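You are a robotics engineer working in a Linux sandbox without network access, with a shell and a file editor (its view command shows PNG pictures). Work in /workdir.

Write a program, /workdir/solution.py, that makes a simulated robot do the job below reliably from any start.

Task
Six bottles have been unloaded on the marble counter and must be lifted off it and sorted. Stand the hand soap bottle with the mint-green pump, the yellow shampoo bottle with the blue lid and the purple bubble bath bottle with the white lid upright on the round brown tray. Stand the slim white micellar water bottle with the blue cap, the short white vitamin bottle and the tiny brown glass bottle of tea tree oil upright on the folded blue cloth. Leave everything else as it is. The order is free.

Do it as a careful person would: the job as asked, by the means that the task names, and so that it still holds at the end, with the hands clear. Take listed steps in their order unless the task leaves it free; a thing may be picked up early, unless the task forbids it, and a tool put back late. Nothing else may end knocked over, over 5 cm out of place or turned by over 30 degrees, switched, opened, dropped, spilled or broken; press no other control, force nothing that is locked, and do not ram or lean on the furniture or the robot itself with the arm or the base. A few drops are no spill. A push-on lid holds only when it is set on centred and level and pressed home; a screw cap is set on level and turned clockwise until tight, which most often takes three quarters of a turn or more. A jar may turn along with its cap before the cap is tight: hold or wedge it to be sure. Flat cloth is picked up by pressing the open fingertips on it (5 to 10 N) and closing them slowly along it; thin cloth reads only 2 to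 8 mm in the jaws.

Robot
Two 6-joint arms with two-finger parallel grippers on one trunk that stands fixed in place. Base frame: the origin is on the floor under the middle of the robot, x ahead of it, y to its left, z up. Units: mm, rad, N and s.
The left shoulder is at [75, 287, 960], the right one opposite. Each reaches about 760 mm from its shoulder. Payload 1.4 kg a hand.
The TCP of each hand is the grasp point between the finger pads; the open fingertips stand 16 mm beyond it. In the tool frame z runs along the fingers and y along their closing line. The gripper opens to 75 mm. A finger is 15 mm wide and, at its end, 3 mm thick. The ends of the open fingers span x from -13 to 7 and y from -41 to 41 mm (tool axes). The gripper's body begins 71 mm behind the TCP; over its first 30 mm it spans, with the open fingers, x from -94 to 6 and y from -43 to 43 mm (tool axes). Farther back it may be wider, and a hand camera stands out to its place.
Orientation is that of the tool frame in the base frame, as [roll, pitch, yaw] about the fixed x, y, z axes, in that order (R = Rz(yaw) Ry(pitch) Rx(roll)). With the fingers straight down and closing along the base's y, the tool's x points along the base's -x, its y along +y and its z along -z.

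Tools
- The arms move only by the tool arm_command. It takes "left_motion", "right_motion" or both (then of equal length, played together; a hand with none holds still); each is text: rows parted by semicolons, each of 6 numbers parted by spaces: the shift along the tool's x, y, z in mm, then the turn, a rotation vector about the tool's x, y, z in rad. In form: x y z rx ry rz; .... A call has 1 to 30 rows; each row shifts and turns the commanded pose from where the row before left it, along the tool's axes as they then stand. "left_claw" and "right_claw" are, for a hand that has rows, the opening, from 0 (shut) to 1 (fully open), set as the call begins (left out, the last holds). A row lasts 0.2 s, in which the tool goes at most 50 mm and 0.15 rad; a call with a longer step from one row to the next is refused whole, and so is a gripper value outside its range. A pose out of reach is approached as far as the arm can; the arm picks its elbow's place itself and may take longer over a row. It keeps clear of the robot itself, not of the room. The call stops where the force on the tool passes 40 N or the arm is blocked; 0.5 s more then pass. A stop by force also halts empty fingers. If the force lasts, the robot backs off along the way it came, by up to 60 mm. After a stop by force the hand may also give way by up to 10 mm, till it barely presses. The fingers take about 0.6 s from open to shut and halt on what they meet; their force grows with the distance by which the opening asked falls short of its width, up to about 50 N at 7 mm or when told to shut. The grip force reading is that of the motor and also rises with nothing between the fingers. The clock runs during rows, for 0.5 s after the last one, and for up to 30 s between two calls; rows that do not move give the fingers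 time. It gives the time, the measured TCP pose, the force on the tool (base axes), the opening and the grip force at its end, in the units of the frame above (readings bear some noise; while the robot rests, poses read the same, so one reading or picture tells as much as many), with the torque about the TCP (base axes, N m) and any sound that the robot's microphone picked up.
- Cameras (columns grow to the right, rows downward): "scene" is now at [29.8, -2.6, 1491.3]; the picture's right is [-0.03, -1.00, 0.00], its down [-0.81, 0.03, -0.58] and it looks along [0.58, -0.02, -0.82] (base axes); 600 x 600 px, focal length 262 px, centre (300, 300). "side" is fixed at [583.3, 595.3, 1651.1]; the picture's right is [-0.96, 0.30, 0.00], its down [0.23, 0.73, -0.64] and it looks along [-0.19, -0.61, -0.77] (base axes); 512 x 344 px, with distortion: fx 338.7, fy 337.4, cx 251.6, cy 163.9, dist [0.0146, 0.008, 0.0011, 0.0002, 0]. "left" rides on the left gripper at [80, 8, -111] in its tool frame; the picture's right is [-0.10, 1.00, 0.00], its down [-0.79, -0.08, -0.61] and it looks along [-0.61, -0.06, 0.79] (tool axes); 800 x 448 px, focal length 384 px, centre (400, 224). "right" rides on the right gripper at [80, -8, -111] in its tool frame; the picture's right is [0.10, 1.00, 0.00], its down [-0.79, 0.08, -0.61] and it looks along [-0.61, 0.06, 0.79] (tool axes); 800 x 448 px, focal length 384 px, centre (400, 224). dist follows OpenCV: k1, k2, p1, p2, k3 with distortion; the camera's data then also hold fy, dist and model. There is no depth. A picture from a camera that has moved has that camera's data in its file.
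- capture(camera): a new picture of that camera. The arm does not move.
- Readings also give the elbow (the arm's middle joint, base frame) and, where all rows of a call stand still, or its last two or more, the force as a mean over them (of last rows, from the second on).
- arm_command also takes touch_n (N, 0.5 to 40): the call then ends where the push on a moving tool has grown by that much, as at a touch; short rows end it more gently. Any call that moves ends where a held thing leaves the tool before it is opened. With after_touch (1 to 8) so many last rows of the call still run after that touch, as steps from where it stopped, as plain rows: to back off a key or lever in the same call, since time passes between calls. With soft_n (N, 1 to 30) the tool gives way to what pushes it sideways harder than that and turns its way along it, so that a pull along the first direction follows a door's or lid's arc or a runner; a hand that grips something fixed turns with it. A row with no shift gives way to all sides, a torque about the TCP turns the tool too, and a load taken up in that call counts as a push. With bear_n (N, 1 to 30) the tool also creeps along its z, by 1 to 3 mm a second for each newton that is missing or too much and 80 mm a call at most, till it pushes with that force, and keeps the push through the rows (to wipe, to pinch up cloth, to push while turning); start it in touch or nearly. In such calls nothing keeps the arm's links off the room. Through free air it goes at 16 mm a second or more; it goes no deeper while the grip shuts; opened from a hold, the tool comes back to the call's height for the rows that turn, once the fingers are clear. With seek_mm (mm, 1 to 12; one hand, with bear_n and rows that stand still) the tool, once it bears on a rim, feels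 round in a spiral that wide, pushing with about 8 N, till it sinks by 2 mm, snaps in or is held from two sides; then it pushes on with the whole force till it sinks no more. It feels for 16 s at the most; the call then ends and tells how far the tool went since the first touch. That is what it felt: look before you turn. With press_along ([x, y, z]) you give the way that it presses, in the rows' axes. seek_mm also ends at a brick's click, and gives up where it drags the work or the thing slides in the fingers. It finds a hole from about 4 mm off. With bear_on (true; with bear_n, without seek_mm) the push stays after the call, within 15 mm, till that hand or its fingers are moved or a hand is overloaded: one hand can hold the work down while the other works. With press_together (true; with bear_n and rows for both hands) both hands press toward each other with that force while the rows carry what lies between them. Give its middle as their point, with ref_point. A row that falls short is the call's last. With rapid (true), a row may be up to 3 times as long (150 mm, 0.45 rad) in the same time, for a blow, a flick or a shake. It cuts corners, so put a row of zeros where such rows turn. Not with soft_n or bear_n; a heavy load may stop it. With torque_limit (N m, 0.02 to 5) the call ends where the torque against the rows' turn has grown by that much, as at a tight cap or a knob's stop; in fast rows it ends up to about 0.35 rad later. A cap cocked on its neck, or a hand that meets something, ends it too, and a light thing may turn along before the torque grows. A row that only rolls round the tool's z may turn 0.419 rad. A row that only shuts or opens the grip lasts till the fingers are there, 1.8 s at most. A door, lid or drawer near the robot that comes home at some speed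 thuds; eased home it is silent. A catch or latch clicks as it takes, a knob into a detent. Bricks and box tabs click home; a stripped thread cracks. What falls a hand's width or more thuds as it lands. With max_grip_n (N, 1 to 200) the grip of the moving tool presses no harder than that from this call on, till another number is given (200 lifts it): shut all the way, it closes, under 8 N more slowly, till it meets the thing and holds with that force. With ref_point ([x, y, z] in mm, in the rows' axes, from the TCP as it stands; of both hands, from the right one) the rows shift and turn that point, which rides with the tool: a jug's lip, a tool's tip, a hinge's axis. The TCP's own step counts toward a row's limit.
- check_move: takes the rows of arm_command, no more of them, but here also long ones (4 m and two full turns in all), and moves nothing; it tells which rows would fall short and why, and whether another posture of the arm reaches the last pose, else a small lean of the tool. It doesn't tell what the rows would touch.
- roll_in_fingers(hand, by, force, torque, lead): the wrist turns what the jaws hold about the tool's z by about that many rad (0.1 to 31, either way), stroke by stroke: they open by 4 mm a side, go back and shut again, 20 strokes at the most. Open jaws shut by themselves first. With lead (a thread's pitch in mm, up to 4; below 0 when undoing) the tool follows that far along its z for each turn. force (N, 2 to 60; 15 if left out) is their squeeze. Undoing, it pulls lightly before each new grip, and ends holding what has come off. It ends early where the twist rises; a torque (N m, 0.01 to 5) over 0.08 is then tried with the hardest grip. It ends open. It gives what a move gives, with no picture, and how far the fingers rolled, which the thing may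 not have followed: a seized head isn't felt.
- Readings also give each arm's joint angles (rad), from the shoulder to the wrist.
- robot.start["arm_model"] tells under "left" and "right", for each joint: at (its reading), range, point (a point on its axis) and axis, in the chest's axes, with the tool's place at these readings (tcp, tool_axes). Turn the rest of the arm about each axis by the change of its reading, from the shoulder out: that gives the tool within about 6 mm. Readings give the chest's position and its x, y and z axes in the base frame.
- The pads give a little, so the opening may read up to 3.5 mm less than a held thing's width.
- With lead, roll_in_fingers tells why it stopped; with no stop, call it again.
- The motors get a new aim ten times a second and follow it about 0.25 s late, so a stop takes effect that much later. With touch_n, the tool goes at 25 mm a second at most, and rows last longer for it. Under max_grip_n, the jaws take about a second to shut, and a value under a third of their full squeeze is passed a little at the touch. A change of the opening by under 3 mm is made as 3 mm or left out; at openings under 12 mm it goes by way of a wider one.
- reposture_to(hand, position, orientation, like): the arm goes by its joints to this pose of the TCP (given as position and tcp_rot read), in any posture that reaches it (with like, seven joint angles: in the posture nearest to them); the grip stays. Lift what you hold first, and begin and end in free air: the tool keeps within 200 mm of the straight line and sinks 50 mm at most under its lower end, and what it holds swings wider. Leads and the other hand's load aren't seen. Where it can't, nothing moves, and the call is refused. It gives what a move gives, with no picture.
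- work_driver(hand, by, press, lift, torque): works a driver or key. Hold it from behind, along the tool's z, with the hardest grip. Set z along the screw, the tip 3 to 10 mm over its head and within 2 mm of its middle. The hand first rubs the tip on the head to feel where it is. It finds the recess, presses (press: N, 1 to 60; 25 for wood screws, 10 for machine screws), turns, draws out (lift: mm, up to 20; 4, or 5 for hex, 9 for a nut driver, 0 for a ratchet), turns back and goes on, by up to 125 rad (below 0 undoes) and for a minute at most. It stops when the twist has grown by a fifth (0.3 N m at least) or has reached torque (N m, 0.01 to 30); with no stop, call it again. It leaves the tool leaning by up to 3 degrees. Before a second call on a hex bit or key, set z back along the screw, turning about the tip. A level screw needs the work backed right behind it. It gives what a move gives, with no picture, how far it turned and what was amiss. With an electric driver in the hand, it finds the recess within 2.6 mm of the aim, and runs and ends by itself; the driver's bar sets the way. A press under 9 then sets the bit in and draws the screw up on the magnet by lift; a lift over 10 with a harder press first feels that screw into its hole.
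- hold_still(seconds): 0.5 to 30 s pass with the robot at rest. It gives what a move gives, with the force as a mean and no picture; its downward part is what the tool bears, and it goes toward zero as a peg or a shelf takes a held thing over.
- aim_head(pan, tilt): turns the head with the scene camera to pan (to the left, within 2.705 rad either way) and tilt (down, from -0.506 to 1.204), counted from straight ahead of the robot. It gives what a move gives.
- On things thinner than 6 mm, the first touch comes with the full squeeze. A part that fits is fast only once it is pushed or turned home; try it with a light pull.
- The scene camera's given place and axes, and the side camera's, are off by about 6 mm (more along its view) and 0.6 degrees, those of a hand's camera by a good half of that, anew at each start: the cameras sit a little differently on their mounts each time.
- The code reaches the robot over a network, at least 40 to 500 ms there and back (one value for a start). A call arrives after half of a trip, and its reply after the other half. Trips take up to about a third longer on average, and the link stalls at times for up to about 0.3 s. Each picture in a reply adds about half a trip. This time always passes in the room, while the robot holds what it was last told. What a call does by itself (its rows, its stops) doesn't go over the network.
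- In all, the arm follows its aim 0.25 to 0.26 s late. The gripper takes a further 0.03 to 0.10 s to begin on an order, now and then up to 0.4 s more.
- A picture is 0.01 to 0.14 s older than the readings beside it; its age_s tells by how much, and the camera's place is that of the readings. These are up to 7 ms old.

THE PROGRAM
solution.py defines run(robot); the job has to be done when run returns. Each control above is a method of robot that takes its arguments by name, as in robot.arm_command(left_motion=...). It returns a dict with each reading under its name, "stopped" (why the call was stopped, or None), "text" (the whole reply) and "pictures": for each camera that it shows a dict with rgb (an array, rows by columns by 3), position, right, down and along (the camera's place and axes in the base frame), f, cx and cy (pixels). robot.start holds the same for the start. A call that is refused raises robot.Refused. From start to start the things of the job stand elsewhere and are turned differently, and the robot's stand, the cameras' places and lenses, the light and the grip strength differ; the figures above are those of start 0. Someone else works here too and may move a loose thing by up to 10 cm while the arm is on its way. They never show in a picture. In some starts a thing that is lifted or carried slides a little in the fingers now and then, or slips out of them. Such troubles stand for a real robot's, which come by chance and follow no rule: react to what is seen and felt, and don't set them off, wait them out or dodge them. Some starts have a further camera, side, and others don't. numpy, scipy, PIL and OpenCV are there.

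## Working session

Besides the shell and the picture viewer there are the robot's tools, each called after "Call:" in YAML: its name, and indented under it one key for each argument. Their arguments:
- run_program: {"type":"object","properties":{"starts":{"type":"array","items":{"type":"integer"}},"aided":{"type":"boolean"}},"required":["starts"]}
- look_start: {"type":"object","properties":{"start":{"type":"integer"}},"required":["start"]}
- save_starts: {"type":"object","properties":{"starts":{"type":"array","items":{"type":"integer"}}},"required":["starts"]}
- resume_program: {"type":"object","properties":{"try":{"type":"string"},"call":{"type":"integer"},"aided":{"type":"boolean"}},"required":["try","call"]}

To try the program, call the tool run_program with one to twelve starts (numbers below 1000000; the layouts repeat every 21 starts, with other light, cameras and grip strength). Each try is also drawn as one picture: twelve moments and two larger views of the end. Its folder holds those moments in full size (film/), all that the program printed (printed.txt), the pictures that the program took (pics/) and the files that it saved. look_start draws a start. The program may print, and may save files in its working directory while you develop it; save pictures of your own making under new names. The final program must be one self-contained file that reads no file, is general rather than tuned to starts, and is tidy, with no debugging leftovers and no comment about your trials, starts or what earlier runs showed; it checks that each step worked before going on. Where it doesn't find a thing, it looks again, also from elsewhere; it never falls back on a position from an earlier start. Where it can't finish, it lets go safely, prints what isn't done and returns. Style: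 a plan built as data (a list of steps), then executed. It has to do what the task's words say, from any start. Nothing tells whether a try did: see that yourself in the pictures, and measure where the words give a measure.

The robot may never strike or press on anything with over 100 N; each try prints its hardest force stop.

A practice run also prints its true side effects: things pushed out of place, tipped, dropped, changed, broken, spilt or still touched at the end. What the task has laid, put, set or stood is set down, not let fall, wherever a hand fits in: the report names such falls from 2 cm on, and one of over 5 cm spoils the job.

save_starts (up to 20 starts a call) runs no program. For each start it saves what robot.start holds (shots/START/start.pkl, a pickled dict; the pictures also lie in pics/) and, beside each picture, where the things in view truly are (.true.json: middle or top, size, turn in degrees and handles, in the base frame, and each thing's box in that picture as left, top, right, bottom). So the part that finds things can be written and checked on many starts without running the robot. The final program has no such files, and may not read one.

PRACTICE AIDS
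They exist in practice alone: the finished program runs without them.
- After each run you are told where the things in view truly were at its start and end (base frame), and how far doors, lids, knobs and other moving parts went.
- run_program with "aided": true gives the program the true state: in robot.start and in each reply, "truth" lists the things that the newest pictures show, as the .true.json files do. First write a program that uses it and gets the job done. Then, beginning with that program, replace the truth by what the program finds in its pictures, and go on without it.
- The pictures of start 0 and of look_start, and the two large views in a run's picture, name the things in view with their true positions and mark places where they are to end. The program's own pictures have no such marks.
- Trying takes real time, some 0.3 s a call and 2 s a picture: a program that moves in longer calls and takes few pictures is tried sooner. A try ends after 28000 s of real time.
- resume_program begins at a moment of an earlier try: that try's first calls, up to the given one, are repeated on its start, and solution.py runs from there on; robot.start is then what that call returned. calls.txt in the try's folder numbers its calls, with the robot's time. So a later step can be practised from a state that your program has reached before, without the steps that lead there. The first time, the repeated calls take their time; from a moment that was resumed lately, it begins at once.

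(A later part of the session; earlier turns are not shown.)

```bash
cd /workdir; cat src/30_arm.py src/40_plan.py
```

```text
# --------------------------------------------------------------------------
# Moving an arm
# --------------------------------------------------------------------------

MAX_OPENING = 75.0
MAX_ROWS = 30


class Trouble(Exception):
    """A step did not work."""


def stance_gap(a, b):
    """Length of a move in mm, a turn counted at the hand's size."""
    d = np.asarray(b) - np.asarray(a)
    return np.maximum(np.linalg.norm(d[..., :3], axis=-1), 300 * np.linalg.norm(d[..., 3:], axis=-1))


def leg(a, b, step, ease=False):
    """Stances from a (left out) to b, at most a step apart."""
    count = max(1, int(np.ceil(stance_gap(a, b) / step)))
    pace = np.ones(count)
    if ease and count > 1:
        pace = np.concatenate([[0.3, 0.7], pace[1:], [0.7, 0.3]])
    return a + (np.cumsum(pace) / pace.sum())[:, None] * (np.asarray(b) - a)


class Arm:
    """One arm, steered in true stances.

    The command is the wanted pose, less the pose error that the hand camera
    has shown, plus the sag under the load, plus a trim against friction.
    """

    def __init__(self, robot, side):
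        self.robot, self.side = robot, side
        self.reading = robot.start
        self.error_shift, self.error_turn = np.zeros(3), np.eye(3)
        self.weight = 0.0
        self.trim = np.zeros(6)
        self.command = self.read_pose()
        self.aim = self.stance()

    def read_pose(self):
        return (np.array(self.reading[f'{self.side}_position'], float),
                Rotation.from_euler('xyz', self.reading[f'{self.side}_tcp_rot']).as_matrix())

    def pose(self):
        point, axes = self.read_pose()
        return point + axes @ self.error_shift, axes @ self.error_turn

    def stance(self):
        point, axes = self.pose()
        heading = np.arctan2(-axes[0, 1], axes[1, 1])
        pitch = np.arctan2(axes[:, 2] @ level(heading), -axes[2, 2])
        return np.array([*point, heading - polar(self.side, point)[0], pitch])

    @property
    def opening(self):
        return self.reading[f'{self.side}_opening']

    def miss(self):
        """Shift and turn from where the tool is to where it is meant to be."""
        point, axes = self.pose()
        return np.concatenate([self.aim[:3] - point, rotvec_of(tool_axes(self.side, self.aim) @ axes.T)])

    def command_for(self, stance, weight, trim):
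        axes = tool_axes(self.side, stance) @ self.error_turn.T
        point = stance[:3] - axes @ self.error_shift
        drop, tilt = sag(self.side, point, axes, weight)
        return point - drop + trim[:3], turn(trim[3:] - tilt) @ axes

    def send(self, poses, opening=None):
        """Command these tool poses, one row each."""
        poses = list(poses)
        while poses:
            rows = []
            while poses and len(rows) < MAX_ROWS:
                point, axes = self.command
                shift, spin = axes.T @ (poses[0][0] - point), rotvec_of(axes.T @ poses[0][1])
                share = 1 / max(1.0, np.linalg.norm(shift) / 45, np.linalg.norm(spin) / 0.13)
                if share == 1:
                    poses.pop(0)
                rows.append(' '.join(f'{v * share:.5f}' for v in (*shift, *spin)))
                self.command = point + axes @ shift * share, axes @ turn(spin * share)
            arguments = {f'{self.side}_motion': ';'.join(rows)}
            if opening is not None:
                arguments[f'{self.side}_claw'] = float(np.clip(opening / MAX_OPENING, 0, 1))
            self.reading = self.robot.arm_command(**arguments)
            if self.reading['stopped']:
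                self.take_up()
                raise Trouble(f"the {self.side} arm was stopped: {self.reading['stopped']}")

    def take_up(self):
        """Go on from where the tool is, after the robot gave up a command."""
        self.command = self.read_pose()
        self.aim, self.trim = self.stance(), np.zeros(6)

    def move(self, path, step=35.0, opening=None):
        """Go through the stances of a path, by at most a step per row."""
        stances = np.concatenate([leg(a, b, step, ease=True) for a, b in zip([self.aim, *path], path)])
        fade = np.linspace(1, 0, len(stances) + 1)[1:]
        trim, self.trim, self.aim = self.trim, np.zeros(6), stances[-1]
        self.send([self.command_for(s, self.weight, trim * f) for s, f in zip(stances, fade)], opening)

    def nudge(self, stance, step=12.0):
        """Make a short move, keeping the trim."""
        stances, self.aim = leg(self.aim, stance, step), np.array(stance)
        self.send([self.command_for(s, self.weight, self.trim) for s in stances])

    def settle(self, tolerance=1.5, tries=4):
        """Trim the command until the readings agree with the aim."""
        for _ in range(tries):
            miss = self.miss()
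            if np.linalg.norm(miss[:3]) < tolerance and np.linalg.norm(miss[3:]) < tolerance / 110:
                break
            self.trim = self.trim + 0.7 * miss
            self.nudge(self.aim)

    def shift_load(self, weight):
        """Take a standing thing's weight up, or hand it back, without moving."""
        weights, self.weight = np.linspace(self.weight, weight, 5)[1:], weight
        self.send([self.command_for(self.aim, w, self.trim) for w in weights])

    def jaws(self, opening, rows=2):
        self.send([self.command] * rows, opening)


# --------------------------------------------------------------------------
# Free space and the planning of one transfer
# --------------------------------------------------------------------------

CLEAR = 22.0            # wanted gap to anything, mm
CARRY_Z = 44.0          # of a carried bottle's foot above the counter
STANDOFF = 72.0         # from the last look to the grasp
BENCH_X, BENCH_Z = 165.0, 900.0
PARK = {'left': stance_at('left', 0.65, 290, 1060, np.radians(25)),
        'right': stance_at('right', -0.1, 255, 1075, np.radians(25))}


def hand_balls(opening):
    """The hand as balls [x, y, z, radius] in the tool frame; the first 2 x 12 are the fingers."""
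    finger = [(2, 13, 2), (-7, 13, 2), (1, 0, 3), (-14, 0, 3), (0, -15, 5), (-22, -15, 5), (-2, -32, 7),
              (-32, -32, 7), (-4, -55, 11), (-30, -55, 11), (-58, -58, 10), (-86, -64, 9)]
    balls = [(x, s * (opening / 2 + r), z, r) for s in (-1, 1) for x, z, r in finger]
    balls += [(x, y, -84, 14) for x in (-8, -32, -56, -80) for y in (-36, -12, 12, 36)]
    balls += [(-44, 0, z, 34) for z in (-115, -140, -165, -190, -215, -240)]
    balls += [(x, 0, -124, 10) for x in (0, 16, 32, 48, 64)]
    balls += [(89, y, -122, 19) for y in (-9, 9)]
    return np.array(balls, float)


def bottle_posts(bottle, foot):
    """A standing bottle as upright cylinders [x, y, top, radius]."""
    rings = bottle.outline
    return [(foot[0], foot[1], foot[2] + high[0], max(low[1], high[1])) for low, high in zip(rings, rings[1:])]


def goal_posts(goal, middle):
    return [(middle[0], middle[1], COUNTER_Z + goal.rim, goal.radius)]


def gap_to_posts(points, radii, posts):
    posts = np.asarray(posts, float)
    if not len(posts):
        return np.inf
    beside = np.linalg.norm(points[..., None, :2] - posts[:, :2], axis=-1) - posts[:, 3]
    above = points[..., None, 2] - posts[:, 2]
    gap = np.where((beside > 0) & (above > 0), np.hypot(beside, above), np.maximum(beside, above))
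    return (gap.min(-1) - radii).min()


@dataclass
class Room:
    """What a hand must keep clear of: bottles, and the low tray and cloth."""
    tall: list
    low: list

    def gap(self, side, path, opening=MAX_OPENING, load=None):
        """The least gap along a path; negative when it hits or leaves the reach."""
        stances = np.concatenate([path[:1]] + [leg(a, b, 15.0) for a, b in zip(path, path[1:])])
        if not reachable(side, stances).all():
            return -np.inf
        balls = hand_balls(opening)
        points = stances[:, None, :3] + np.einsum('nij,mj->nmi', tool_axes(side, stances), balls[:, :3])
        radii = balls[:, 3]
        bench = np.maximum(points[..., 0] - BENCH_X, points[..., 2] - BENCH_Z)
        flat = min((np.minimum(points[..., 2] - COUNTER_Z, bench) - radii).min(), gap_to_posts(points, radii, self.low))
        gap = min(gap_to_posts(points, radii, self.tall), 2 * flat)
        if load is not None and self.tall:
            posts = np.array(self.tall)
            beside = np.linalg.norm(stances[:, None, :2] - posts[:, :2], axis=-1) - posts[:, 3] - load.radius
            above = stances[:, None, 2] - load.grip_z - posts[:, 2]
            gap = min(gap, np.maximum(beside, above - 12).min())
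        return gap

    def route(self, side, start, end, opening=MAX_OPENING, load=None):
        """The shortest clear way among a set of detours: (gap, stances after the start)."""
        wanted = min(CLEAR, *(self.gap(side, [s], opening, load) - 2 for s in (start, end)))
        best = (-np.inf, [end])
        for path in sorted(detours(side, start, end, load is not None), key=lambda p: path_cost(p, load)):
            gap = self.gap(side, path, opening, load)
            if gap > best[0] + 1:
                best = (gap, path[1:])
            if gap >= wanted:
                break
        return best


def path_cost(path, load):
    climb = max(s[2] for s in path) - max(path[0][2], path[-1][2])
    return stance_gap(path[:-1], path[1:]).sum() + (20 * climb if load else 0)


def detours(side, start, end, carrying):
    """Candidate paths: straight, round by way of another distance, or over the top."""
    (heading_a, far_a), (heading_b, far_b) = polar(side, start), polar(side, end)
    yield [start, end]
    if carrying:
        for rise, far in itertools.product((0, 70, 125, 190), np.arange(290, max(far_a, far_b) + 1, 45)):
            a = stance_at(side, heading_a, far, start[2] + rise, start[4], start[3])
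            b = stance_at(side, heading_b, far, end[2] + rise, end[4], end[3])
            ends = [[s + [0, 0, rise, 0, 0]] if rise else [] for s in (start, end)]
            middles = [[a, b], [a], [b]]
            middles += [[stance_at(side, h, far, a[2], a[4])] for h in (heading_b - 0.25, heading_b + 0.25)]
            for middle in middles:
                yield [start, *ends[0], *middle, *ends[1], end]
        return

    def lifts(stance):
        yield []
        for back, top in itertools.product((0, 50, 110, 190), (0, 970, 1030, 1085)):
            if back or top > stance[2] + 10:
                yield [shifted(side, stance, -back, max(0, top - stance[2]))]

    for first, last in itertools.product(lifts(start), lifts(end)):
        if first or last:
            yield [start, *first, *last, end]


@dataclass
class Transfer:
    """The stances by which one bottle gets from where it stands to its place."""
    bottle: Bottle
    grasp: np.ndarray
    place: np.ndarray
    gap: float = -np.inf
    carry: list = field(default_factory=list)


def look_stance(side, grasp):
    return shifted(side, grasp, -STANDOFF, 22)


def leave_stance(side, place, bottle):
    return shifted(side, place, -bottle.radius - 40, 14)


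def release_opening(bottle):
    return min(MAX_OPENING, bottle.grip_width + 22)


def carried(stance, bottle):
    return np.array([*stance[:2], COUNTER_Z + CARRY_Z + bottle.grip_z, *stance[3:]])


def best_swing(judge):
    """The heading nearest to straight out that leaves a clear gap: (gap, swing)."""
    best = (-np.inf, 0.0)
    for swing in np.radians([0, 10, -10, 20, -20, 30, -30, 42, -42]):
        gap = min(judge(swing), CLEAR) - 14 * abs(swing)
        if gap > best[0]:
            best = (gap, swing)
        if gap >= CLEAR - 14 * abs(swing):
            break
    return best


def plan_grasp(room, bottle, foot, pitch):
    side = bottle.side

    def stance(swing):
        return np.array([*foot[:2], foot[2] + bottle.grip_z, swing, pitch])

    gap, swing = best_swing(lambda s: room.gap(side, [look_stance(side, stance(s)), stance(s), carried(stance(s), bottle)]))
    return gap, stance(swing)


def plan_place(room, bottle, spot, pitch):
    side = bottle.side

    def stance(swing):
        return np.array([*spot[:2], spot[2] + bottle.grip_z, swing, pitch])

    gap, swing = best_swing(lambda s: room.gap(
        side, [carried(stance(s), bottle), stance(s), leave_stance(side, stance(s), bottle)], release_opening(bottle)))
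    return gap, stance(swing)


def plan_transfer(room, bottle, foot, spots):
    """The transfer with the widest gaps, to one of the given spots."""
    side, best = bottle.side, None
    for rank, spot in enumerate(spots):
        pitches = [p for p in np.radians(np.arange(bottle.min_pitch, 83, 2))
                   if reachable(side, shifted(side, carried(np.array([*spot, 0, p]), bottle), 10, 8))]
        for extra, pitch in enumerate(pitches[:9:4]):
            gap_a, grasp = plan_grasp(room, bottle, foot, pitch)
            gap_b, place = plan_place(room, bottle, spot, pitch)
            gap = min(gap_a, gap_b) - 2 * extra - rank
            if best is not None and gap <= best.gap:
                continue
            gap_c, carry = room.route(side, carried(grasp, bottle), carried(place, bottle), bottle.grip_width, bottle)
            climb = max(s[2] for s in carry) - carry[-1][2]
            gap = min(gap, gap_c) - (12 if climb > 1 else 0)
            if best is None or gap > best.gap:
                best = Transfer(bottle, grasp, place, gap, carry)
    return best


def standing_places(goal, side, middle):
    """Two places side by side at the back of a goal and one at its front."""
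    heading = polar(side, middle)[0]
    return [np.array([*middle[:2], COUNTER_Z + goal.floor]) + goal.spread * level(heading + a)
            for a in np.radians([60, -60, 180])]
```

```bash
cd /workdir; cat exp4.py t_plan.py; ls dev/fits runs runs/* | head -80
```

```text
import pickle,time
_out=open('out.txt','w')
def print(*a): _out.write(' '.join(str(x) for x in a)+'\n'); _out.flush()
np.set_printoptions(precision=1,suppress=True,linewidth=200)
TN={'soap':'hand soap bottle','shampoo':'junior shampoo bottle','bubble':'bubble bath bottle','micellar':'micellar water bottle','vitamin':'pill bottle','oil':'oil dropper bottle','tray':'round tray','cloth':'folded cleaning cloth'}
class Spy:
    def __init__(s,robot): s.r=robot; s.start=robot.start; s.Refused=robot.Refused; s.log=[]; s.T={}; s.last=robot.start; s.tag=''; s.held=None; s.upd(robot.start)
    def upd(s,r):
        for t in r.get('truth',[]):
            if 'centre' not in t:
                if 'top' not in t or t['name']!='round tray': continue
                t=dict(t,centre=[*t['top'][:2],812.],foot_top_z=[800.,824.])
            o=s.T.get(t['name'])
            if o and t['name'] not in('lid','pump collar','soap pump') and 'flip' not in t['name'] and t['name']!=TN.get(s.held) and np.linalg.norm(np.array(o['centre'])-t['centre'])>6: print('   MOVED',len(s.log),t['name'],o['centre'],t['centre'],t.get('tilt'),'at',s.tag, s.last['left_position'],s.last['right_position'])
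            s.T[t['name']]=t
    def arm_command(s,**k):
        r=s.r.arm_command(**k); s.last=r; r['args']=k; s.log.append(r); s.upd(r)
        extra=[l for l in r['text'].split('\n') if not l.startswith(('left','right','chest','time','head'))]
        if extra: print('   TEXT',len(s.log),extra)
        return r
    def capture(s,camera):
        r=s.r.capture(camera=camera); q=dict(r); q['tag']=s.tag; q['cam']=camera; q['read']={k:v for k,v in s.last.items() if k not in('pictures','text','truth','arm_model')}
        q['pictures']={c:{a:b for a,b in p.items() if a!='rgb'} for c,p in r['pictures'].items()}; s.log.append(q); s.upd(r); return r
def run(robot):
    S=Spy(robot)
    try: main(S)
    finally: pickle.dump(S.log,open('log.pkl','wb'))
def main(S):
    arms={h:Arm(S,h) for h in('left','right')}
    def cap(c,tag): S.tag=tag; S.capture(c)
    def foot(n):
        t=S.T[TN[n]]; return np.array([*t['centre'][:2],t['foot_top_z'][0]])
    def room(skip=None): return Room([p for n,b in BOTTLES.items() if n!=skip for p in bottle_posts(b,foot(n))],[p for n,g in GOALS.items() for p in goal_posts(g,foot(n))])
    def show(n,a):
        t=S.T[TN[n]]; print('   ',len(S.log),S.tag.split()[0],'tilt',t['tilt'],'foot',t['foot_top_z'][0],'rel',np.array(t['centre'])-a.pose()[0],'miss',a.miss()*[1,1,1,57,57,57],'open',a.opening)
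    def goto(a,s,**k):
        g,p=room().route(a.side,a.aim,s)
        if g<12: print('   route gap',g)
        a.move(p,**k)
    L,R=arms['left'],arms['right']
    L.move([stance_at('left',-.35,285,1050,np.radians(20))]); cap('left','survey')
    L.move([stance_at('left',.15,285,1050,np.radians(20))]); cap('left','survey')
    L.move([PARK['left']])
    R.move([stance_at('right',.2,275,1085,np.radians(22))]); cap('right','survey')
    R.move([PARK['right']]); cap('scene','clear')
    todo=list(BOTTLES); used={'tray':[],'cloth':[]}; side=None; fails=0
    while todo:
        t0=time.process_time(); opts=[]
        for n in todo:
            b=BOTTLES[n]; sp=standing_places(GOALS[b.goal],b.side,foot(b.goal))
            ids=[i for i in(0,1) if i not in used[b.goal]] or [2]
            tr=plan_transfer(room(n),b,foot(n),[sp[i] for i in ids])
            if tr: opts.append((tr.gap-polar(b.side,foot(n))[1]/100+3*(b.side==side),n,tr,min(ids,key=lambda i:np.linalg.norm(sp[i][:2]-tr.place[:2]))))
        _,n,tr,slot=max(opts,key=lambda o:o[0]); b=tr.bottle; a=arms[b.side]
        print('==',n,'gap',round(tr.gap,1),'grasp',tr.grasp*[1,1,1,57.3,57.3],'place',tr.place*[1,1,1,57.3,57.3],len(tr.carry),round(time.process_time()-t0,1))
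        if side and side!=b.side: goto(arms[side],PARK[side]); cap('scene','clear')
        side=b.side; todo.remove(n); used[b.goal].append(slot)
        try:
            h,r=polar(side,foot(n))
            goto(a,stance_at(side,h,max(r-150,265),1050 if side=='left' else 1085,np.radians(22)),opening=75); cap(side,'far '+n)
            for k in range(3):
                f0=foot(n); g,grasp=plan_grasp(room(n),b,f0,tr.grasp[4])
                goto(a,look_stance(side,grasp)); cap(side,'pre '+n)
                if np.linalg.norm(foot(n)-f0)<4: break
            a.move([shifted(side,grasp,-45,8)],20); a.settle(); cap(side,'near '+n)
            if np.linalg.norm(foot(n)-f0)>8: raise Trouble('moved near')
            a.nudge(grasp); a.settle(); cap(side,'at '+n); show(n,a)
            if np.linalg.norm(foot(n)-f0)>8: raise Trouble('moved late')
            S.held=n
            a.jaws(0,3); z0=a.stance()[2]; cap(side,'shut '+n); show(n,a)
            a.shift_load(b.weight); print('    loaded',a.miss()*[1,1,1,57,57,57])
            a.move([carried(grasp,b)],12); cap(side,'lift '+n); show(n,a)
            if not (a.opening>b.grip_width-12): raise Trouble('lost')
            sp=standing_places(GOALS[b.goal],b.side,foot(b.goal))[slot]
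            g,place=plan_place(room(n),b,sp,grasp[4])
            g,path=room(n).route(side,carried(grasp,b),carried(place,b),b.grip_width,b)
            a.move(path,20); cap('scene','carry '+n); a.settle(2.5,2)
            zs=[]
            cap(side,'over '+n); show(n,a)
            if not (a.opening>b.grip_width-12): raise Trouble('lost')
            zc=a.stance()[2]-(foot(n)[2]-800-GOALS[b.goal].floor)
            for k in range(18):
                left=a.stance()[2]-zc
                a.nudge(a.aim-[0,0,max(3,min(left*.5,10)),0,0]); m=a.miss(); zs.append((round(a.stance()[2]-zc,1),round(m[2],1),round(np.degrees(a.aim[4]-a.stance()[4]),1)))
                if k>1 and zs[-3][0]-zs[-1][0]<1 and zs[-1][0]<4 or k>3 and zs[-5][0]-zs[-1][0]<1.5: break
            print('    ',' '.join('%s/%s/%s'%z for z in zs))
            pass
            a.aim=a.stance(); a.aim[2]-=2; a.trim[:]=0; a.shift_load(0); pass
            a.jaws(b.grip_width+4); a.jaws(release_opening(b)); cap(side,'open '+n); show(n,a); S.held=None
            a.move([leave_stance(side,a.aim,b)],15); cap(side,'back '+n)
        except Trouble as e:
            print('TROUBLE',e); cap(side,'trouble '+n); cap('scene','trouble '+n); show(n,a); print(a.reading['text']); S.held=None; a.weight=0; a.jaws(75)
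            a.move([shifted(side,a.aim,-80,60)]); cap(side,'after '+n); cap('scene','after '+n); show(n,a)
            if S.T[TN[n]]['tilt']<10 and fails<4: todo.append(n); used[b.goal].remove(slot); fails+=1
    goto(arms[side],PARK[side]); cap('scene','end')
    for n in BOTTLES: print(n,foot(n),S.T[TN[n]]['tilt'],round(np.linalg.norm(foot(n)[:2]-foot(BOTTLES[n].goal)[:2])))
exec(open('solution.py').read())
import json,glob
for s in range(21):
    th={}
    for f in glob.glob(f'shots/{s}/pics/*.true.json'):
        for t in json.load(open(f))['things']: th[t['name']]=t
    F={n:np.array([*th[v].get('centre',th[v].get('top'))[:2],800.]) for n,v in TN.items()}
    def room(skip=None): return Room([p for n,b in BOTTLES.items() if n!=skip for p in bottle_posts(b,F[n])],[p for n,g in GOALS.items() for p in goal_posts(g,F[n])])
    todo=list(BOTTLES); used={'tray':[],'cloth':[]}; side=None; t0=time.time(); out=[]
    while todo:
        opts=[]
        for n in todo:
            b=BOTTLES[n]; sp=standing_places(GOALS[b.goal],b.side,F[b.goal])
            ids=[i for i in(0,1) if i not in used[b.goal]] or [2]
            tr=plan_transfer(room(n),b,F[n],[sp[i] for i in ids])
            if tr: opts.append((tr.gap-polar(b.side,F[n])[1]/100+3*(b.side==side),n,tr,min(ids,key=lambda i:np.linalg.norm(sp[i][:2]-tr.place[:2]))))
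        _,n,tr,slot=max(opts,key=lambda o:o[0]); b=tr.bottle; side=b.side; todo.remove(n); used[b.goal].append(slot)
        F[n]=tr.place[:3]-[0,0,b.grip_z]
        out.append('%s g%.0f p%.0f s%.0f/%.0f n%d h%.0f'%(n[:4],tr.gap,np.degrees(tr.grasp[4]),np.degrees(tr.grasp[3]),np.degrees(tr.place[3]),len(tr.carry),max(c[2] for c in tr.carry)-tr.carry[-1][2]))
    print(s,round(time.time()-t0,1),' | '.join(out))
dev/fits:
005_start1.pkl
005_start4.pkl
006_start10.pkl
006_start11.pkl
006_start12.pkl
006_start2.pkl
006_start3.pkl
006_start5.pkl
006_start6.pkl
006_start7.pkl
006_start8.pkl
006_start9.pkl

runs:
003_start0
004_start0
005_start0
005_start1
005_start2
005_start3
005_start4
005_start5
006_start10
006_start11
006_start12
006_start2
006_start3
006_start5
006_start6
006_start7
006_start8
006_start9

runs/003_start0:
calls.txt
film
film.png
log.pkl
pics
printed.txt
solution.py

runs/004_start0:
calls.txt
film
film.png
log.pkl
pics
printed.txt
solution.py

runs/005_start0:
calls.txt
film
film.png
log.pkl
pics
printed.txt
solution.py

runs/005_start1:
calls.txt
film
film.png
log.pkl
pics
printed.txt
solution.py

runs/005_start2:
calls.txt
film
film.png
log.pkl
pics
printed.txt
solution.py

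runs/005_start3:
```

```bash
cd /workdir; export OMP_NUM_THREADS=1 OPENBLAS_NUM_THREADS=1; (time python3 dev/replay.py v 1 2 3 4 5 6 > dev/replay_a.txt 2>&1 &) ; time python3 dev/replay.py v 7 8 9 10 11 12 > dev/replay_b.txt 2>&1; sleep 20; wc -l dev/replay_?.txt; grep -E "survey|clear" dev/replay_a.txt dev/replay_b.txt | cut -d: -f2 | cut -c5-130 | head -90
```

```text
  189 dev/replay_a.txt
  187 dev/replay_b.txt
  376 total
start1 clear          scene 5.0s tra=6 clo=8 sha? bub=6 soa=4 mic=14 oil=6 vit=9
start1 survey         left  1.9s tra=3 clo=2 sha=11 bub=6 soa=7 mic=3 oil=4 vit=3
start1 survey         left  0.3s tra=3 clo=3 sha~10 bub~5 soa~5 mic=3 oil~4 vit=3
start1 survey         right 1.3s tra=6 clo=1 sha=3 bub=2 soa=4 mic=1 oil=2 vit=1
start1 clear          scene 1.6s tra=2 clo=5 sha=1 bub=2 soa=2 mic=2 oil=1 vit=1
start1 clear          scene 1.0s tra=2 clo=3 sha=1 bub=1 soa=2 mic=2 oil=1 vit=1
start2 clear          scene 4.6s tra=15 clo=18 sha=9 bub=10 soa=15 mic=13 oil=11 vit=12
start2 survey         left  1.8s tra=10 clo=11 sha=25 bub=9 soa=18 mic=3 oil=6 vit=4
start2 survey         left  0.4s tra=10 clo=10 sha~24 bub~9 soa~17 mic=4 oil=6 vit=5
start2 survey         right 4.2s tra=9 clo=37 sha=6 bub=14 soa=29 mic=145 oil=24 vit!5
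start2 clear          scene 1.7s tra=2 clo=4 sha=3 bub=3 soa=2 mic=2 oil=2 vit=2
start3 clear          scene 4.3s tra=21 clo=17 sha=23 bub=17 soa=20 mic=19 oil=17 vit=19
start3 survey         left  1.6s tra=6 clo=4 sha=10 bub=6 soa~7 mic~6 oil=6 vit=6
start3 survey         left  0.5s tra=7 clo=6 sha~12 bub~7 soa~8 mic=6 oil=5 vit=5
start3 survey         right 0.7s tra=3 clo=1 sha=4 bub=3 soa=2 mic=5 oil=3 vit=3
start3 clear          scene 0.8s tra=3 clo=3 sha=6 bub=4 soa=3 mic=4 oil=4 vit=1
start3 clear          scene 1.4s tra=3 clo=2 sha~6 bub=1 soa=4 mic=2 oil=3 vit=2
start3 clear          scene 1.2s tra=7 clo=4 sha~6 bub=1 soa=2 mic=1 oil=1 vit=1
start4 clear          scene 4.4s tra=10 clo=9 sha=8 bub=6 soa=8 mic=7 oil=7 vit=7
start4 survey         left  1.1s tra=4 clo=13 sha~6 bub=3 soa=5 mic=4 oil=3 vit=3
start4 survey         left  0.3s tra=2 clo=12 sha~5 bub~2 soa~4 mic=4 oil~2 vit=2
start4 survey         right 1.3s tra=6 clo=9 sha~4 bub=1 soa=2 mic=3 oil=3 vit=2
start4 clear          scene 0.8s tra=4 clo=2 sha=5 bub=1 soa=2 mic=2 oil=2 vit=2
start5 clear          scene 3.8s tra=7 clo=13 sha=3 bub=3 soa=6 mic=9 oil=6 vit=5
start5 survey         left  0.8s tra=6 clo=9 sha=4 bub=2 soa=6 mic=7 oil=4 vit=4
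start5 survey         left  0.5s tra=6 clo=7 sha~4 bub=1 soa~5 mic=7 oil=3 vit=3
start5 survey         right 0.7s tra=2 clo=4 sha=1 bub=2 soa~3 mic=5 oil=3 vit=3
start5 clear          scene 1.0s tra=1 clo=7 sha=1 bub=1 soa=1 mic=2 oil=2 vit=1
start6 clear          scene 4.4s tra=13 clo=10 sha=15 bub=14 soa=11 mic=13 oil=11 vit=11
start6 survey         left  1.2s tra=14 clo=3 sha=7 bub=9 soa=20 mic=7 oil=5 vit=5
start6 survey         left  0.4s tra=17 clo=5 sha~12 bub~10 soa~21 mic=6 oil=7 vit=5
start6 survey         right 0.7s tra=15 clo=3 sha=8 bub=7 soa~20 mic=5 oil=6 vit=3
start6 clear          scene 0.9s tra=4 clo=3 sha=3 bub=3 soa=8 mic=3 oil=3 vit=2
start7 clear          scene 4.3s tra=18 clo=18 sha? bub=17 soa=18 mic=19 oil=465 vit=17
start7 survey         left  2.5s tra=14 clo=12 sha? bub=13 soa=22 mic=10 oil~469 vit=8
start7 survey         left  1.0s tra=15 clo=6 sha? bub~8 soa~13 mic=3 oil~464 vit=4
start7 survey         right 3.4s tra=7 clo=41 sha=15 bub=11 soa=13 mic=50 oil=21 vit=188
start7 clear          scene 1.1s tra=4 clo=11 sha=4 bub=5 soa=4 mic=3 oil=4 vit=2
start8 clear          scene 3.7s tra=7 clo=9 sha=4 bub=7 soa=7 mic=10 oil=7 vit=9
start8 survey         left  0.8s tra=4 clo=5 sha=3 bub=2 soa=3 mic=1 oil=2 vit=3
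start8 survey         left  0.4s tra=5 clo=5 sha~2 bub~2 soa~3 mic=2 oil=3 vit=3
start8 survey         right 1.1s tra=9 clo~6 sha=2 bub=1 soa=2 mic~1 oil=2 vit=2
start8 clear          scene 1.0s tra=2 clo=8 sha=2 bub=1 soa=3 mic=1 oil=1 vit=1
start9 clear          scene 4.6s tra=5 clo=8 sha=3 bub=4 soa=4 mic=6 oil=4 vit=4
start9 survey         left  2.4s tra=21 clo=5 sha=13 bub=6 soa=7 mic=4 oil=5 vit=4
start9 survey         left  0.5s tra=17 clo=7 sha~11 bub~5 soa~6 mic=6 oil=6 vit=4
start9 survey         right 3.1s tra=11 clo~4 sha=12 bub=9 soa~4 mic=48 oil~4 vit=19
start9 clear          scene 0.9s tra=4 clo=1 sha=1 bub=2 soa=3 mic=3 oil=1 vit=2
start10 clear          scene 3.6s tra=15 clo=17 sha? bub=11 soa=10 mic=18 oil=13 vit=13
start10 survey         left  1.3s tra=7 clo=10 sha=45 bub=8 soa~4 mic=10 oil=8 vit=7
start10 survey         left  0.4s tra=8 clo=8 sha~45 bub~7 soa~6 mic=5 oil=6 vit=4
start10 survey         right 1.3s tra=19 clo=4 sha=2 bub=1 soa=6 mic=3 oil=2 vit=2
start10 clear          scene 1.5s tra=7 clo=4 sha~20 bub=5 soa=5 mic=3 oil=4 vit=2
start10 clear          scene 1.0s tra=5 clo=4 sha=3 bub=2 soa=4 mic=2 oil=3 vit=3
start11 clear          scene 3.8s tra=6 clo=10 sha=4 bub=4 soa=7 mic=7 oil=4 vit=6
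start11 survey         left  0.8s tra=7 clo=5 sha=3 bub=2 soa=4 mic=3 oil=1 vit=2
start11 survey         left  0.8s tra=7 clo=6 sha~3 bub~3 soa~6 mic=7 oil=7 vit=5
start11 survey         right 1.3s tra=11 clo=7 sha=4 bub=3 soa=8 mic=8 oil=3 vit=6
start11 clear          scene 1.0s tra=5 clo=4 sha=5 bub=4 soa=4 mic=5 oil=2 vit=4
start12 clear          scene 3.9s tra=19 clo=11 sha=17 bub=13 soa=17 mic=14 oil=11 vit=11
start12 survey         left  1.0s tra=16 clo=11 sha=11 bub=9 soa=28 mic~12 oil=7 vit=6
start12 survey         left  0.5s tra=23 clo=6 sha~8 bub~7 soa~22 mic=6 oil=5 vit=5
start12 survey         right 1.2s tra=16 clo=1 sha=4 bub=5 soa=9 mic~5 oil~2 vit=2
start12 clear          scene 0.9s tra=7 clo=1 sha=3 bub=2 soa=2 mic=3 oil=1 vit=2
real	2m47.180s
user	2m43.642s
sys	0m1.911s

real	3m0.073s
user	2m56.355s
sys	0m2.241s
```

```bash
cd /workdir; grep -E "far|pre|near" dev/replay_a.txt | cut -c5-140 | awk '{print}' | head -120
```

```text
start1 far vitamin    left  0.8s tra=5 clo=1 sha=2 bub=2 soa=3 mic=2 oil=2 vit=2
start1 pre vitamin    left  1.6s tra=4 clo=3 sha~2 bub!2 soa=2 mic=2 oil=1 vit=2 rel [-0.2  0.   1.2]
start1 near vitamin   left  1.3s tra=4 clo=5 sha~2 bub!2 soa=2 mic=3 oil=2 vit=1 rel [-0.2 -0.1 -2. ]
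start1 far bubble     right 0.8s tra=1 clo=5 sha=2 bub=2 soa=5 mic=2 oil=2 vit=1
start1 pre bubble     right 0.7s tra=0 clo=5 sha~2 bub=2 soa=7 mic=2 oil=2 vit=1 rel [-0.5  1.  -2.1]
start1 near bubble    right 0.7s tra=0 clo=5 sha~2 bub=2 soa~7 mic=2 oil=2 vit=1 rel [-0.3  0.5 -1.1]
start1 far shampoo    right 0.8s tra=1 clo=4 sha=1 bub=1 soa=6 mic~2 oil~2 vit=0
start1 pre shampoo    right 0.5s tra=1 clo~4 sha=1 bub=1 soa~6 mic~2 oil~2 vit~0 rel [0.3 0.5 0.2]
start1 near shampoo   right 0.4s tra=2 clo~3 sha=1 bub=1 soa~6 mic~2 oil~2 vit~0 rel [ 0.2  0.1 -0.2]
start1 far soap       right 0.7s tra=1 clo=4 sha=1 bub=0 soa=3 mic~2 oil~2 vit~0
start1 pre soap       right 0.6s tra=1 clo~4 sha=1 bub=0 soa=3 mic~2 oil~2 vit~0 rel [-0.2  1.  -0.8]
start1 near soap      right 0.8s tra=1 clo~4 sha=2 bub=0 soa=2 mic~1 oil~2 vit~0 rel [ 0.  -0.6  0.3]
start1 far oil        left  0.8s tra=0 clo=3 sha=1 bub=1 soa=1 mic~2 oil=1 vit=1
start1 pre oil        left  0.7s tra=1 clo=5 sha=1 bub=1 soa=2 mic~2 oil=0 vit=1 rel [0.6 0.2 1.5]
start1 near oil       left  0.7s tra=1 clo=6 sha=1 bub=2 soa=2 mic~2 oil=1 vit=1 rel [ 0.3  0.1 -0.3]
start1 far micellar   left  0.9s tra=1 clo=5 sha~3 bub=2 soa~2 mic=3 oil=1 vit=1
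start1 pre micellar   left  0.5s tra~1 clo=3 sha~3 bub~2 soa~2 mic=2 oil=1 vit=2 rel [-0.3  0.3  2.2]
start1 near micellar  left  0.4s tra~1 clo=2 sha~3 bub~2 soa~2 mic=2 oil=1 vit=2 rel [-0.2  0.1  0.3]
start2 far shampoo    right 1.5s tra=9 clo=38 sha=5 bub=15 soa=27 mic=144 oil=24 vit!6
start2 pre shampoo    right 2.6s tra=8 clo~33 sha=157 bub=13 soa=14 mic~140 oil=20 vit!5 rel [  6.3  -3.  155.1]
start2 near shampoo   right 1.0s tra=8 clo=33 sha=159 bub=14 soa=11 mic~139 oil=20 vit!4 rel [  6.1  -3.  158.2]
start2 far bubble     right 0.9s tra=10 clo=31 sha~4 bub=12 soa=11 mic=141 oil=16 vit=105
start2 pre bubble     right 1.4s tra=7 clo~27 sha=10 bub=11 soa~8 mic=51 oil=13 vit=19 rel [-1.6 -0.6 -2.6]
start2 near bubble    right 0.8s tra=8 clo~27 sha=10 bub=11 soa~8 mic=47 oil=13 vit=19 rel [-1.1  0.  -1.8]
start2 far soap       right 0.5s tra=6 clo=25 sha=10 bub=9 soa=5 mic~46 oil~12 vit~18
start2 pre soap       right 0.9s tra=6 clo~26 sha=10 bub=9 soa=3 mic~47 oil~13 vit~19 rel [-0.3  2.4  2.5]
start2 near soap      right 0.4s tra=7 clo~26 sha~11 bub=8 soa=2 mic~47 oil~13 vit~19 rel [-1.   0.9  1.5]
start2 far micellar   left  1.0s tra=3 clo=3 sha=2 bub=2 soa=1 mic=1 oil=1 vit=1
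start2 pre micellar   left  0.9s tra~3 clo=3 sha=2 bub=2 soa=1 mic=2 oil=1 vit=2 rel [-0.4 -0.1  2.4]
start2 near micellar  left  0.6s tra~3 clo=1 sha=2 bub=2 soa~1 mic=1 oil~1 vit=3 rel [-0.1 -1.  -1.3]
start2 far oil        left  0.9s tra=4 clo=5 sha=1 bub=1 soa=1 mic=1 oil=1 vit=1
start2 pre oil        left  1.1s tra=4 clo=5 sha=0 bub=1 soa~1 mic=1 oil=1 vit=1 rel [0.4 0.2 1. ]
start2 near oil       left  1.3s tra=4 clo=5 sha=18 bub=1 soa~1 mic=1 oil=1 vit=1 rel [0.3 0.7 0.4]
start2 far vitamin    left  0.7s tra=4 clo=4 sha=18 bub~2 soa~1 mic=0 oil=1 vit=1
start2 pre vitamin    left  0.7s tra=3 clo=4 sha=14 bub=2 soa~1 mic~0 oil=2 vit=2 rel [-0.2  0.  -0.2]
start2 near vitamin   left  0.7s tra=3 clo=3 sha=14 bub=2 soa~1 mic~0 oil=2 vit=1 rel [-0.3 -0.1 -0.3]
start3 far vitamin    left  0.8s tra=2 clo=2 sha=5 bub=4 soa=2 mic=6 oil=4 vit=4
start3 pre vitamin    left  0.6s tra=2 clo=2 sha~5 bub=4 soa=3 mic=5 oil=4 vit=3 rel [-0.  -0.3 -1.5]
start3 near vitamin   left  0.9s tra=1 clo=2 sha~5 bub~4 soa=3 mic~5 oil=4 vit=2 rel [-0.2 -0.4 -0.9]
start3 far bubble     right 0.7s tra=1 clo=2 sha=4 bub=4 soa=1 mic~4 oil=3 vit=2
start3 pre bubble     right 0.9s tra~1 clo~2 sha~4 bub=3 soa~1 mic=4 oil=4 vit~2 rel [ 0.4  0.1 -0.5]
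start3 near bubble    right 0.9s tra=182 clo~3 sha~4 bub=2 soa~1 mic=4 oil=4 vit~2 rel [-2.2 24.1 -4.6]
start3 far bubble     right 0.9s tra=10 clo=2 sha=3 bub=3 soa=2 mic~4 oil=3 vit=2
start3 pre bubble     right 1.1s tra=203 clo~2 sha~3 bub=2 soa~2 mic=4 oil=4 vit~3 rel [ 2.4  3.2 -8.5]
start3 near bubble    right 0.6s tra=174 clo=1 sha~3 bub=2 soa~2 mic=3 oil=5 vit~3 rel [-1.  23.1 -1.9]
start3 far bubble     right 0.9s tra=4 clo=1 sha=2 bub=2 soa=3 mic~3 oil=4 vit=2
start3 pre bubble     right 0.6s tra=206 clo=3 sha~2 bub=2 soa~3 mic=3 oil=4 vit=2 rel [-0.5 23.8  2.2]
start3 near bubble    right 1.0s tra=169 clo~3 sha~2 bub=2 soa~3 mic=3 oil=5 vit~2 rel [-0.4 23.3 -0.6]
start3 far shampoo    right 0.9s tra=11 clo=2 sha=1 bub=2 soa=5 mic~2 oil~4 vit=3
start3 pre shampoo    right 0.6s tra~11 clo~2 sha=1 bub=1 soa=6 mic~2 oil~4 vit~3 rel [ 2.1 26.5 -4.7]
start3 near shampoo   right 0.6s tra=159 clo~2 sha=1 bub=1 soa=6 mic~2 oil~4 vit~3 rel [ 0.1 24.8  5.2]
start3 far oil        left  1.0s tra=1 clo=2 sha~6 bub=2 soa~4 mic~2 oil=1 vit=2
start3 pre oil        left  1.3s tra=32 clo=2 sha~6 bub=2 soa=3 mic~1 oil=1 vit=4 rel [-0.  -0.5 -0.4]
start3 near oil       left  1.3s tra=29 clo=1 sha~6 bub=1 soa=4 mic~1 oil=1 vit=3 rel [ 0.4 -0.1  0.1]
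start3 far micellar   left  0.3s tra~29 clo=5 sha~6 bub~2 soa~3 mic=2 oil=1 vit=2
start3 pre micellar   left  0.1s tra~29 clo~5 sha~6 bub~2 soa~3 mic=1 oil~1 vit~2 rel [ 0.1 -0.6 -0.2]
start3 near micellar  left  0.1s tra~28 clo~5 sha~6 bub~2 soa~3 mic=1 oil~1 vit~2 rel [0.2 0.3 0.8]
start3 far soap       right 1.6s tra=4 clo=4 sha!6 bub=0 soa=2 mic~1 oil=1 vit=2
start3 pre soap       right 0.8s tra=3 clo~4 sha!6 bub=2 soa=1 mic~1 oil~1 vit~1 rel [-1.9 12.9  3.8]
start3 near soap      right 0.7s tra=4 clo~4 sha!6 bub=2 soa=1 mic~1 oil~1 vit~1 rel [-1.2  2.7  0.3]
start4 far bubble     right 0.8s tra=4 clo=5 sha=2 bub=1 soa=2 mic=3 oil=3 vit=2
start4 pre bubble     right 0.6s tra=3 clo=1 sha=0 bub=1 soa=1 mic~2 oil=3 vit~2 rel [ 0.2 -0.1 -1.4]
start4 near bubble    right 0.8s tra=2 clo=5 sha=1 bub=2 soa=2 mic~2 oil~3 vit~2 rel [ 0.9  0.4 -0. ]
start4 far shampoo    right 0.8s tra=3 clo~5 sha=1 bub=0 soa=2 mic~2 oil~3 vit~2
start4 pre shampoo    right 0.7s tra=3 clo~5 sha=1 bub=1 soa=2 mic~2 oil~3 vit~2 rel [-0.4 -0.4  3.4]
start4 near shampoo   right 0.7s tra=3 clo~5 sha=1 bub=1 soa=3 mic~2 oil~3 vit~2 rel [-0.7 -0.2  1.4]
start4 far soap       right 0.7s tra=4 clo~4 sha=8 bub=1 soa=2 mic~2 oil~3 vit~2
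start4 pre soap       right 1.1s tra~4 clo~4 sha=9 bub=1 soa=9 mic~2 oil~2 vit~2 rel [1.  0.7 1. ]
start4 near soap      right 0.5s tra~4 clo~4 sha=8 bub~1 soa=7 mic~2 oil~2 vit~1 rel [ 0.1 -5.6 -1.8]
start4 far micellar   left  1.5s tra=5 clo=1 sha=121 bub=1 soa=19 mic=3 oil=4 vit=1
start4 pre micellar   left  0.4s tra=4 clo=2 sha~120 bub~1 soa~18 mic=2 oil=2 vit=1 rel [0.  0.3 2. ]
start4 near micellar  left  0.3s tra=4 clo=2 sha~121 bub~1 soa~18 mic=2 oil~2 vit=2 rel [-0.1  0.1  0.1]
start4 far oil        left  1.2s tra=6 clo=2 sha=62 bub=3 soa=12 mic=1 oil=1 vit=0
start4 pre oil        left  1.3s tra=6 clo~2 sha=15 bub=2 soa=11 mic~1 oil=2 vit=1 rel [-0.2 -0.6 -0.2]
start4 near oil       left  0.9s tra=6 clo~2 sha=12 bub=2 soa=11 mic~1 oil=2 vit=1 rel [-0.5 -0.3 -0.6]
start4 far vitamin    left  0.5s tra=7 clo=1 sha~12 bub=2 soa~11 mic~2 oil=3 vit=1
start4 pre vitamin    left  0.5s tra=7 clo=1 sha~12 bub=3 soa~11 mic~2 oil=3 vit=1 rel [0.1 0.1 1.3]
start4 near vitamin   left  0.9s tra=7 clo=1 sha~12 bub=2 soa~11 mic~2 oil=3 vit!1 rel [-0.4  1.3  3.1]
start5 far shampoo    right 0.8s tra=2 clo=4 sha=0 bub=2 soa=3 mic=4 oil=3 vit~3
start5 pre shampoo    right 0.4s tra=1 clo=4 sha=1 bub~2 soa=2 mic~3 oil~3 vit~3 rel [-1.8 -1.1 14.6]
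start5 near shampoo   right 0.4s tra=2 clo=4 sha=0 bub~1 soa=4 mic~3 oil~3 vit~2 rel [-1.2 -0.3  8.9]
start5 far bubble     right 0.6s tra=1 clo=3 sha=2 bub=0 soa~5 mic=4 oil=2 vit=2
start5 pre bubble     right 0.6s tra~1 clo=3 sha=2 bub=1 soa~5 mic=4 oil=3 vit=2 rel [ 0.1 -0.7 -1. ]
start5 near bubble    right 0.7s tra~1 clo~2 sha=2 bub=1 soa~5 mic=5 oil=3 vit=2 rel [-0.1 -0.5 -2.4]
start5 far soap       right 0.6s tra=1 clo=2 sha=1 bub=1 soa=3 mic~5 oil~3 vit~2
start5 pre soap       right 0.8s tra=1 clo~2 sha=1 bub=0 soa=6 mic~4 oil~2 vit~2 rel [ 0.7 -2.1 -0.2]
start5 near soap      right 0.5s tra=2 clo~2 sha=1 bub=1 soa=6 mic~4 oil~2 vit~2 rel [-1.2  2.8  1.8]
start5 far micellar   left  0.4s tra=2 clo=5 sha=1 bub~1 soa~2 mic=3 oil~2 vit~1
start5 pre micellar   left  0.4s tra~2 clo=5 sha~1 bub~1 soa~2 mic=2 oil~2 vit~1 rel [-0.1 -1.6 -2. ]
start5 near micellar  left  0.2s tra~2 clo=6 sha~1 bub~1 soa~2 mic=2 oil~2 vit~1 rel [ 0.  -2.  -1.4]
start5 far vitamin    left  0.5s tra=2 clo=3 sha=0 bub~1 soa~2 mic=2 oil=2 vit=2
start5 pre vitamin    left  0.9s tra=2 clo=4 sha=0 bub=2 soa=1 mic=2 oil=2 vit=1 rel [-0.2 -0.1  1.2]
start5 near vitamin   left  0.9s tra=0 clo=4 sha=1 bub=2 soa~2 mic=2 oil=1 vit=1 rel [-0.1  0.1  0.8]
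start5 far oil        left  1.1s tra=2 clo=4 sha=2 bub=2 soa=3 mic=2 oil=2 vit=2
start5 pre oil        left  1.0s tra=2 clo=4 sha=2 bub=3 soa=3 mic=2 oil=2 vit~2 rel [ 0.  -0.   1.2]
start5 near oil       left  0.9s tra=3 clo=4 sha=2 bub=3 soa=4 mic=1 oil=2 vit~2 rel [ 0.1 -0.   1.3]
start6 far bubble     right 1.1s tra=12 clo=5 sha=7 bub=6 soa=6 mic=5 oil=5 vit=3
start6 pre bubble     right 0.7s tra=9 clo=5 sha=5 bub=4 soa=6 mic=4 oil=5 vit=3 rel [-0.  -1.4 -0.3]
start6 near bubble    right 1.0s tra=7 clo=6 sha=5 bub=4 soa=8 mic=4 oil=5 vit~3 rel [-1.5 -1.3 -1. ]
start6 far shampoo    right 0.6s tra=7 clo=5 sha=4 bub=5 soa=7 mic~3 oil=4 vit~2
start6 pre shampoo    right 0.4s tra=6 clo~5 sha=3 bub=5 soa~7 mic~3 oil~4 vit~2 rel [-1.1 -0.5  9.6]
start6 near shampoo   right 0.4s tra=7 clo~4 sha=3 bub=5 soa~7 mic~3 oil~4 vit~2 rel [-0.6  0.8  8.3]
start6 far soap       right 0.5s tra=6 clo=4 sha=3 bub=3 soa=4 mic~3 oil~4 vit~2
start6 pre soap       right 0.5s tra=6 clo~4 sha=2 bub=3 soa=3 mic~3 oil~4 vit~2 rel [0.8 1.7 1. ]
start6 near soap      right 0.5s tra=4 clo~4 sha=3 bub=3 soa=3 mic~3 oil~3 vit~2 rel [0.4 3.3 2.2]
start6 far vitamin    left  1.3s tra=6 clo=3 sha=2 bub=2 soa=2 mic=3 oil=1 vit=2
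start6 pre vitamin    left  0.6s tra=5 clo=3 sha~2 bub=2 soa=4 mic=3 oil=1 vit=1 rel [0.1 0.3 2. ]
start6 near vitamin   left  0.6s tra=5 clo=4 sha~2 bub=2 soa=6 mic=2 oil=1 vit=1 rel [0.1 0.9 2. ]
start6 far oil        left  1.0s tra=5 clo=5 sha=3 bub=1 soa=7 mic~3 oil=2 vit=2
start6 pre oil        left  0.7s tra=3 clo=5 sha=3 bub=1 soa=7 mic~3 oil=2 vit=2 rel [ 0.  -0.6  1.2]
start6 near oil       left  0.7s tra=3 clo=6 sha=3 bub=1 soa=7 mic~3 oil=1 vit=2 rel [ 0.  -1.1  1.5]
start6 far micellar   left  0.8s tra~2 clo=7 sha~3 bub~2 soa~7 mic=3 oil=0 vit=1
start6 pre micellar   left  0.4s tra~2 clo=6 sha~3 bub~2 soa~7 mic=3 oil=0 vit=1 rel [0.1 1.  4.2]
start6 near micellar  left  0.3s tra~2 clo=8 sha~3 bub~2 soa~7 mic=1 oil=1 vit=1 rel [ 0.6 -0.8 -1.5]
```

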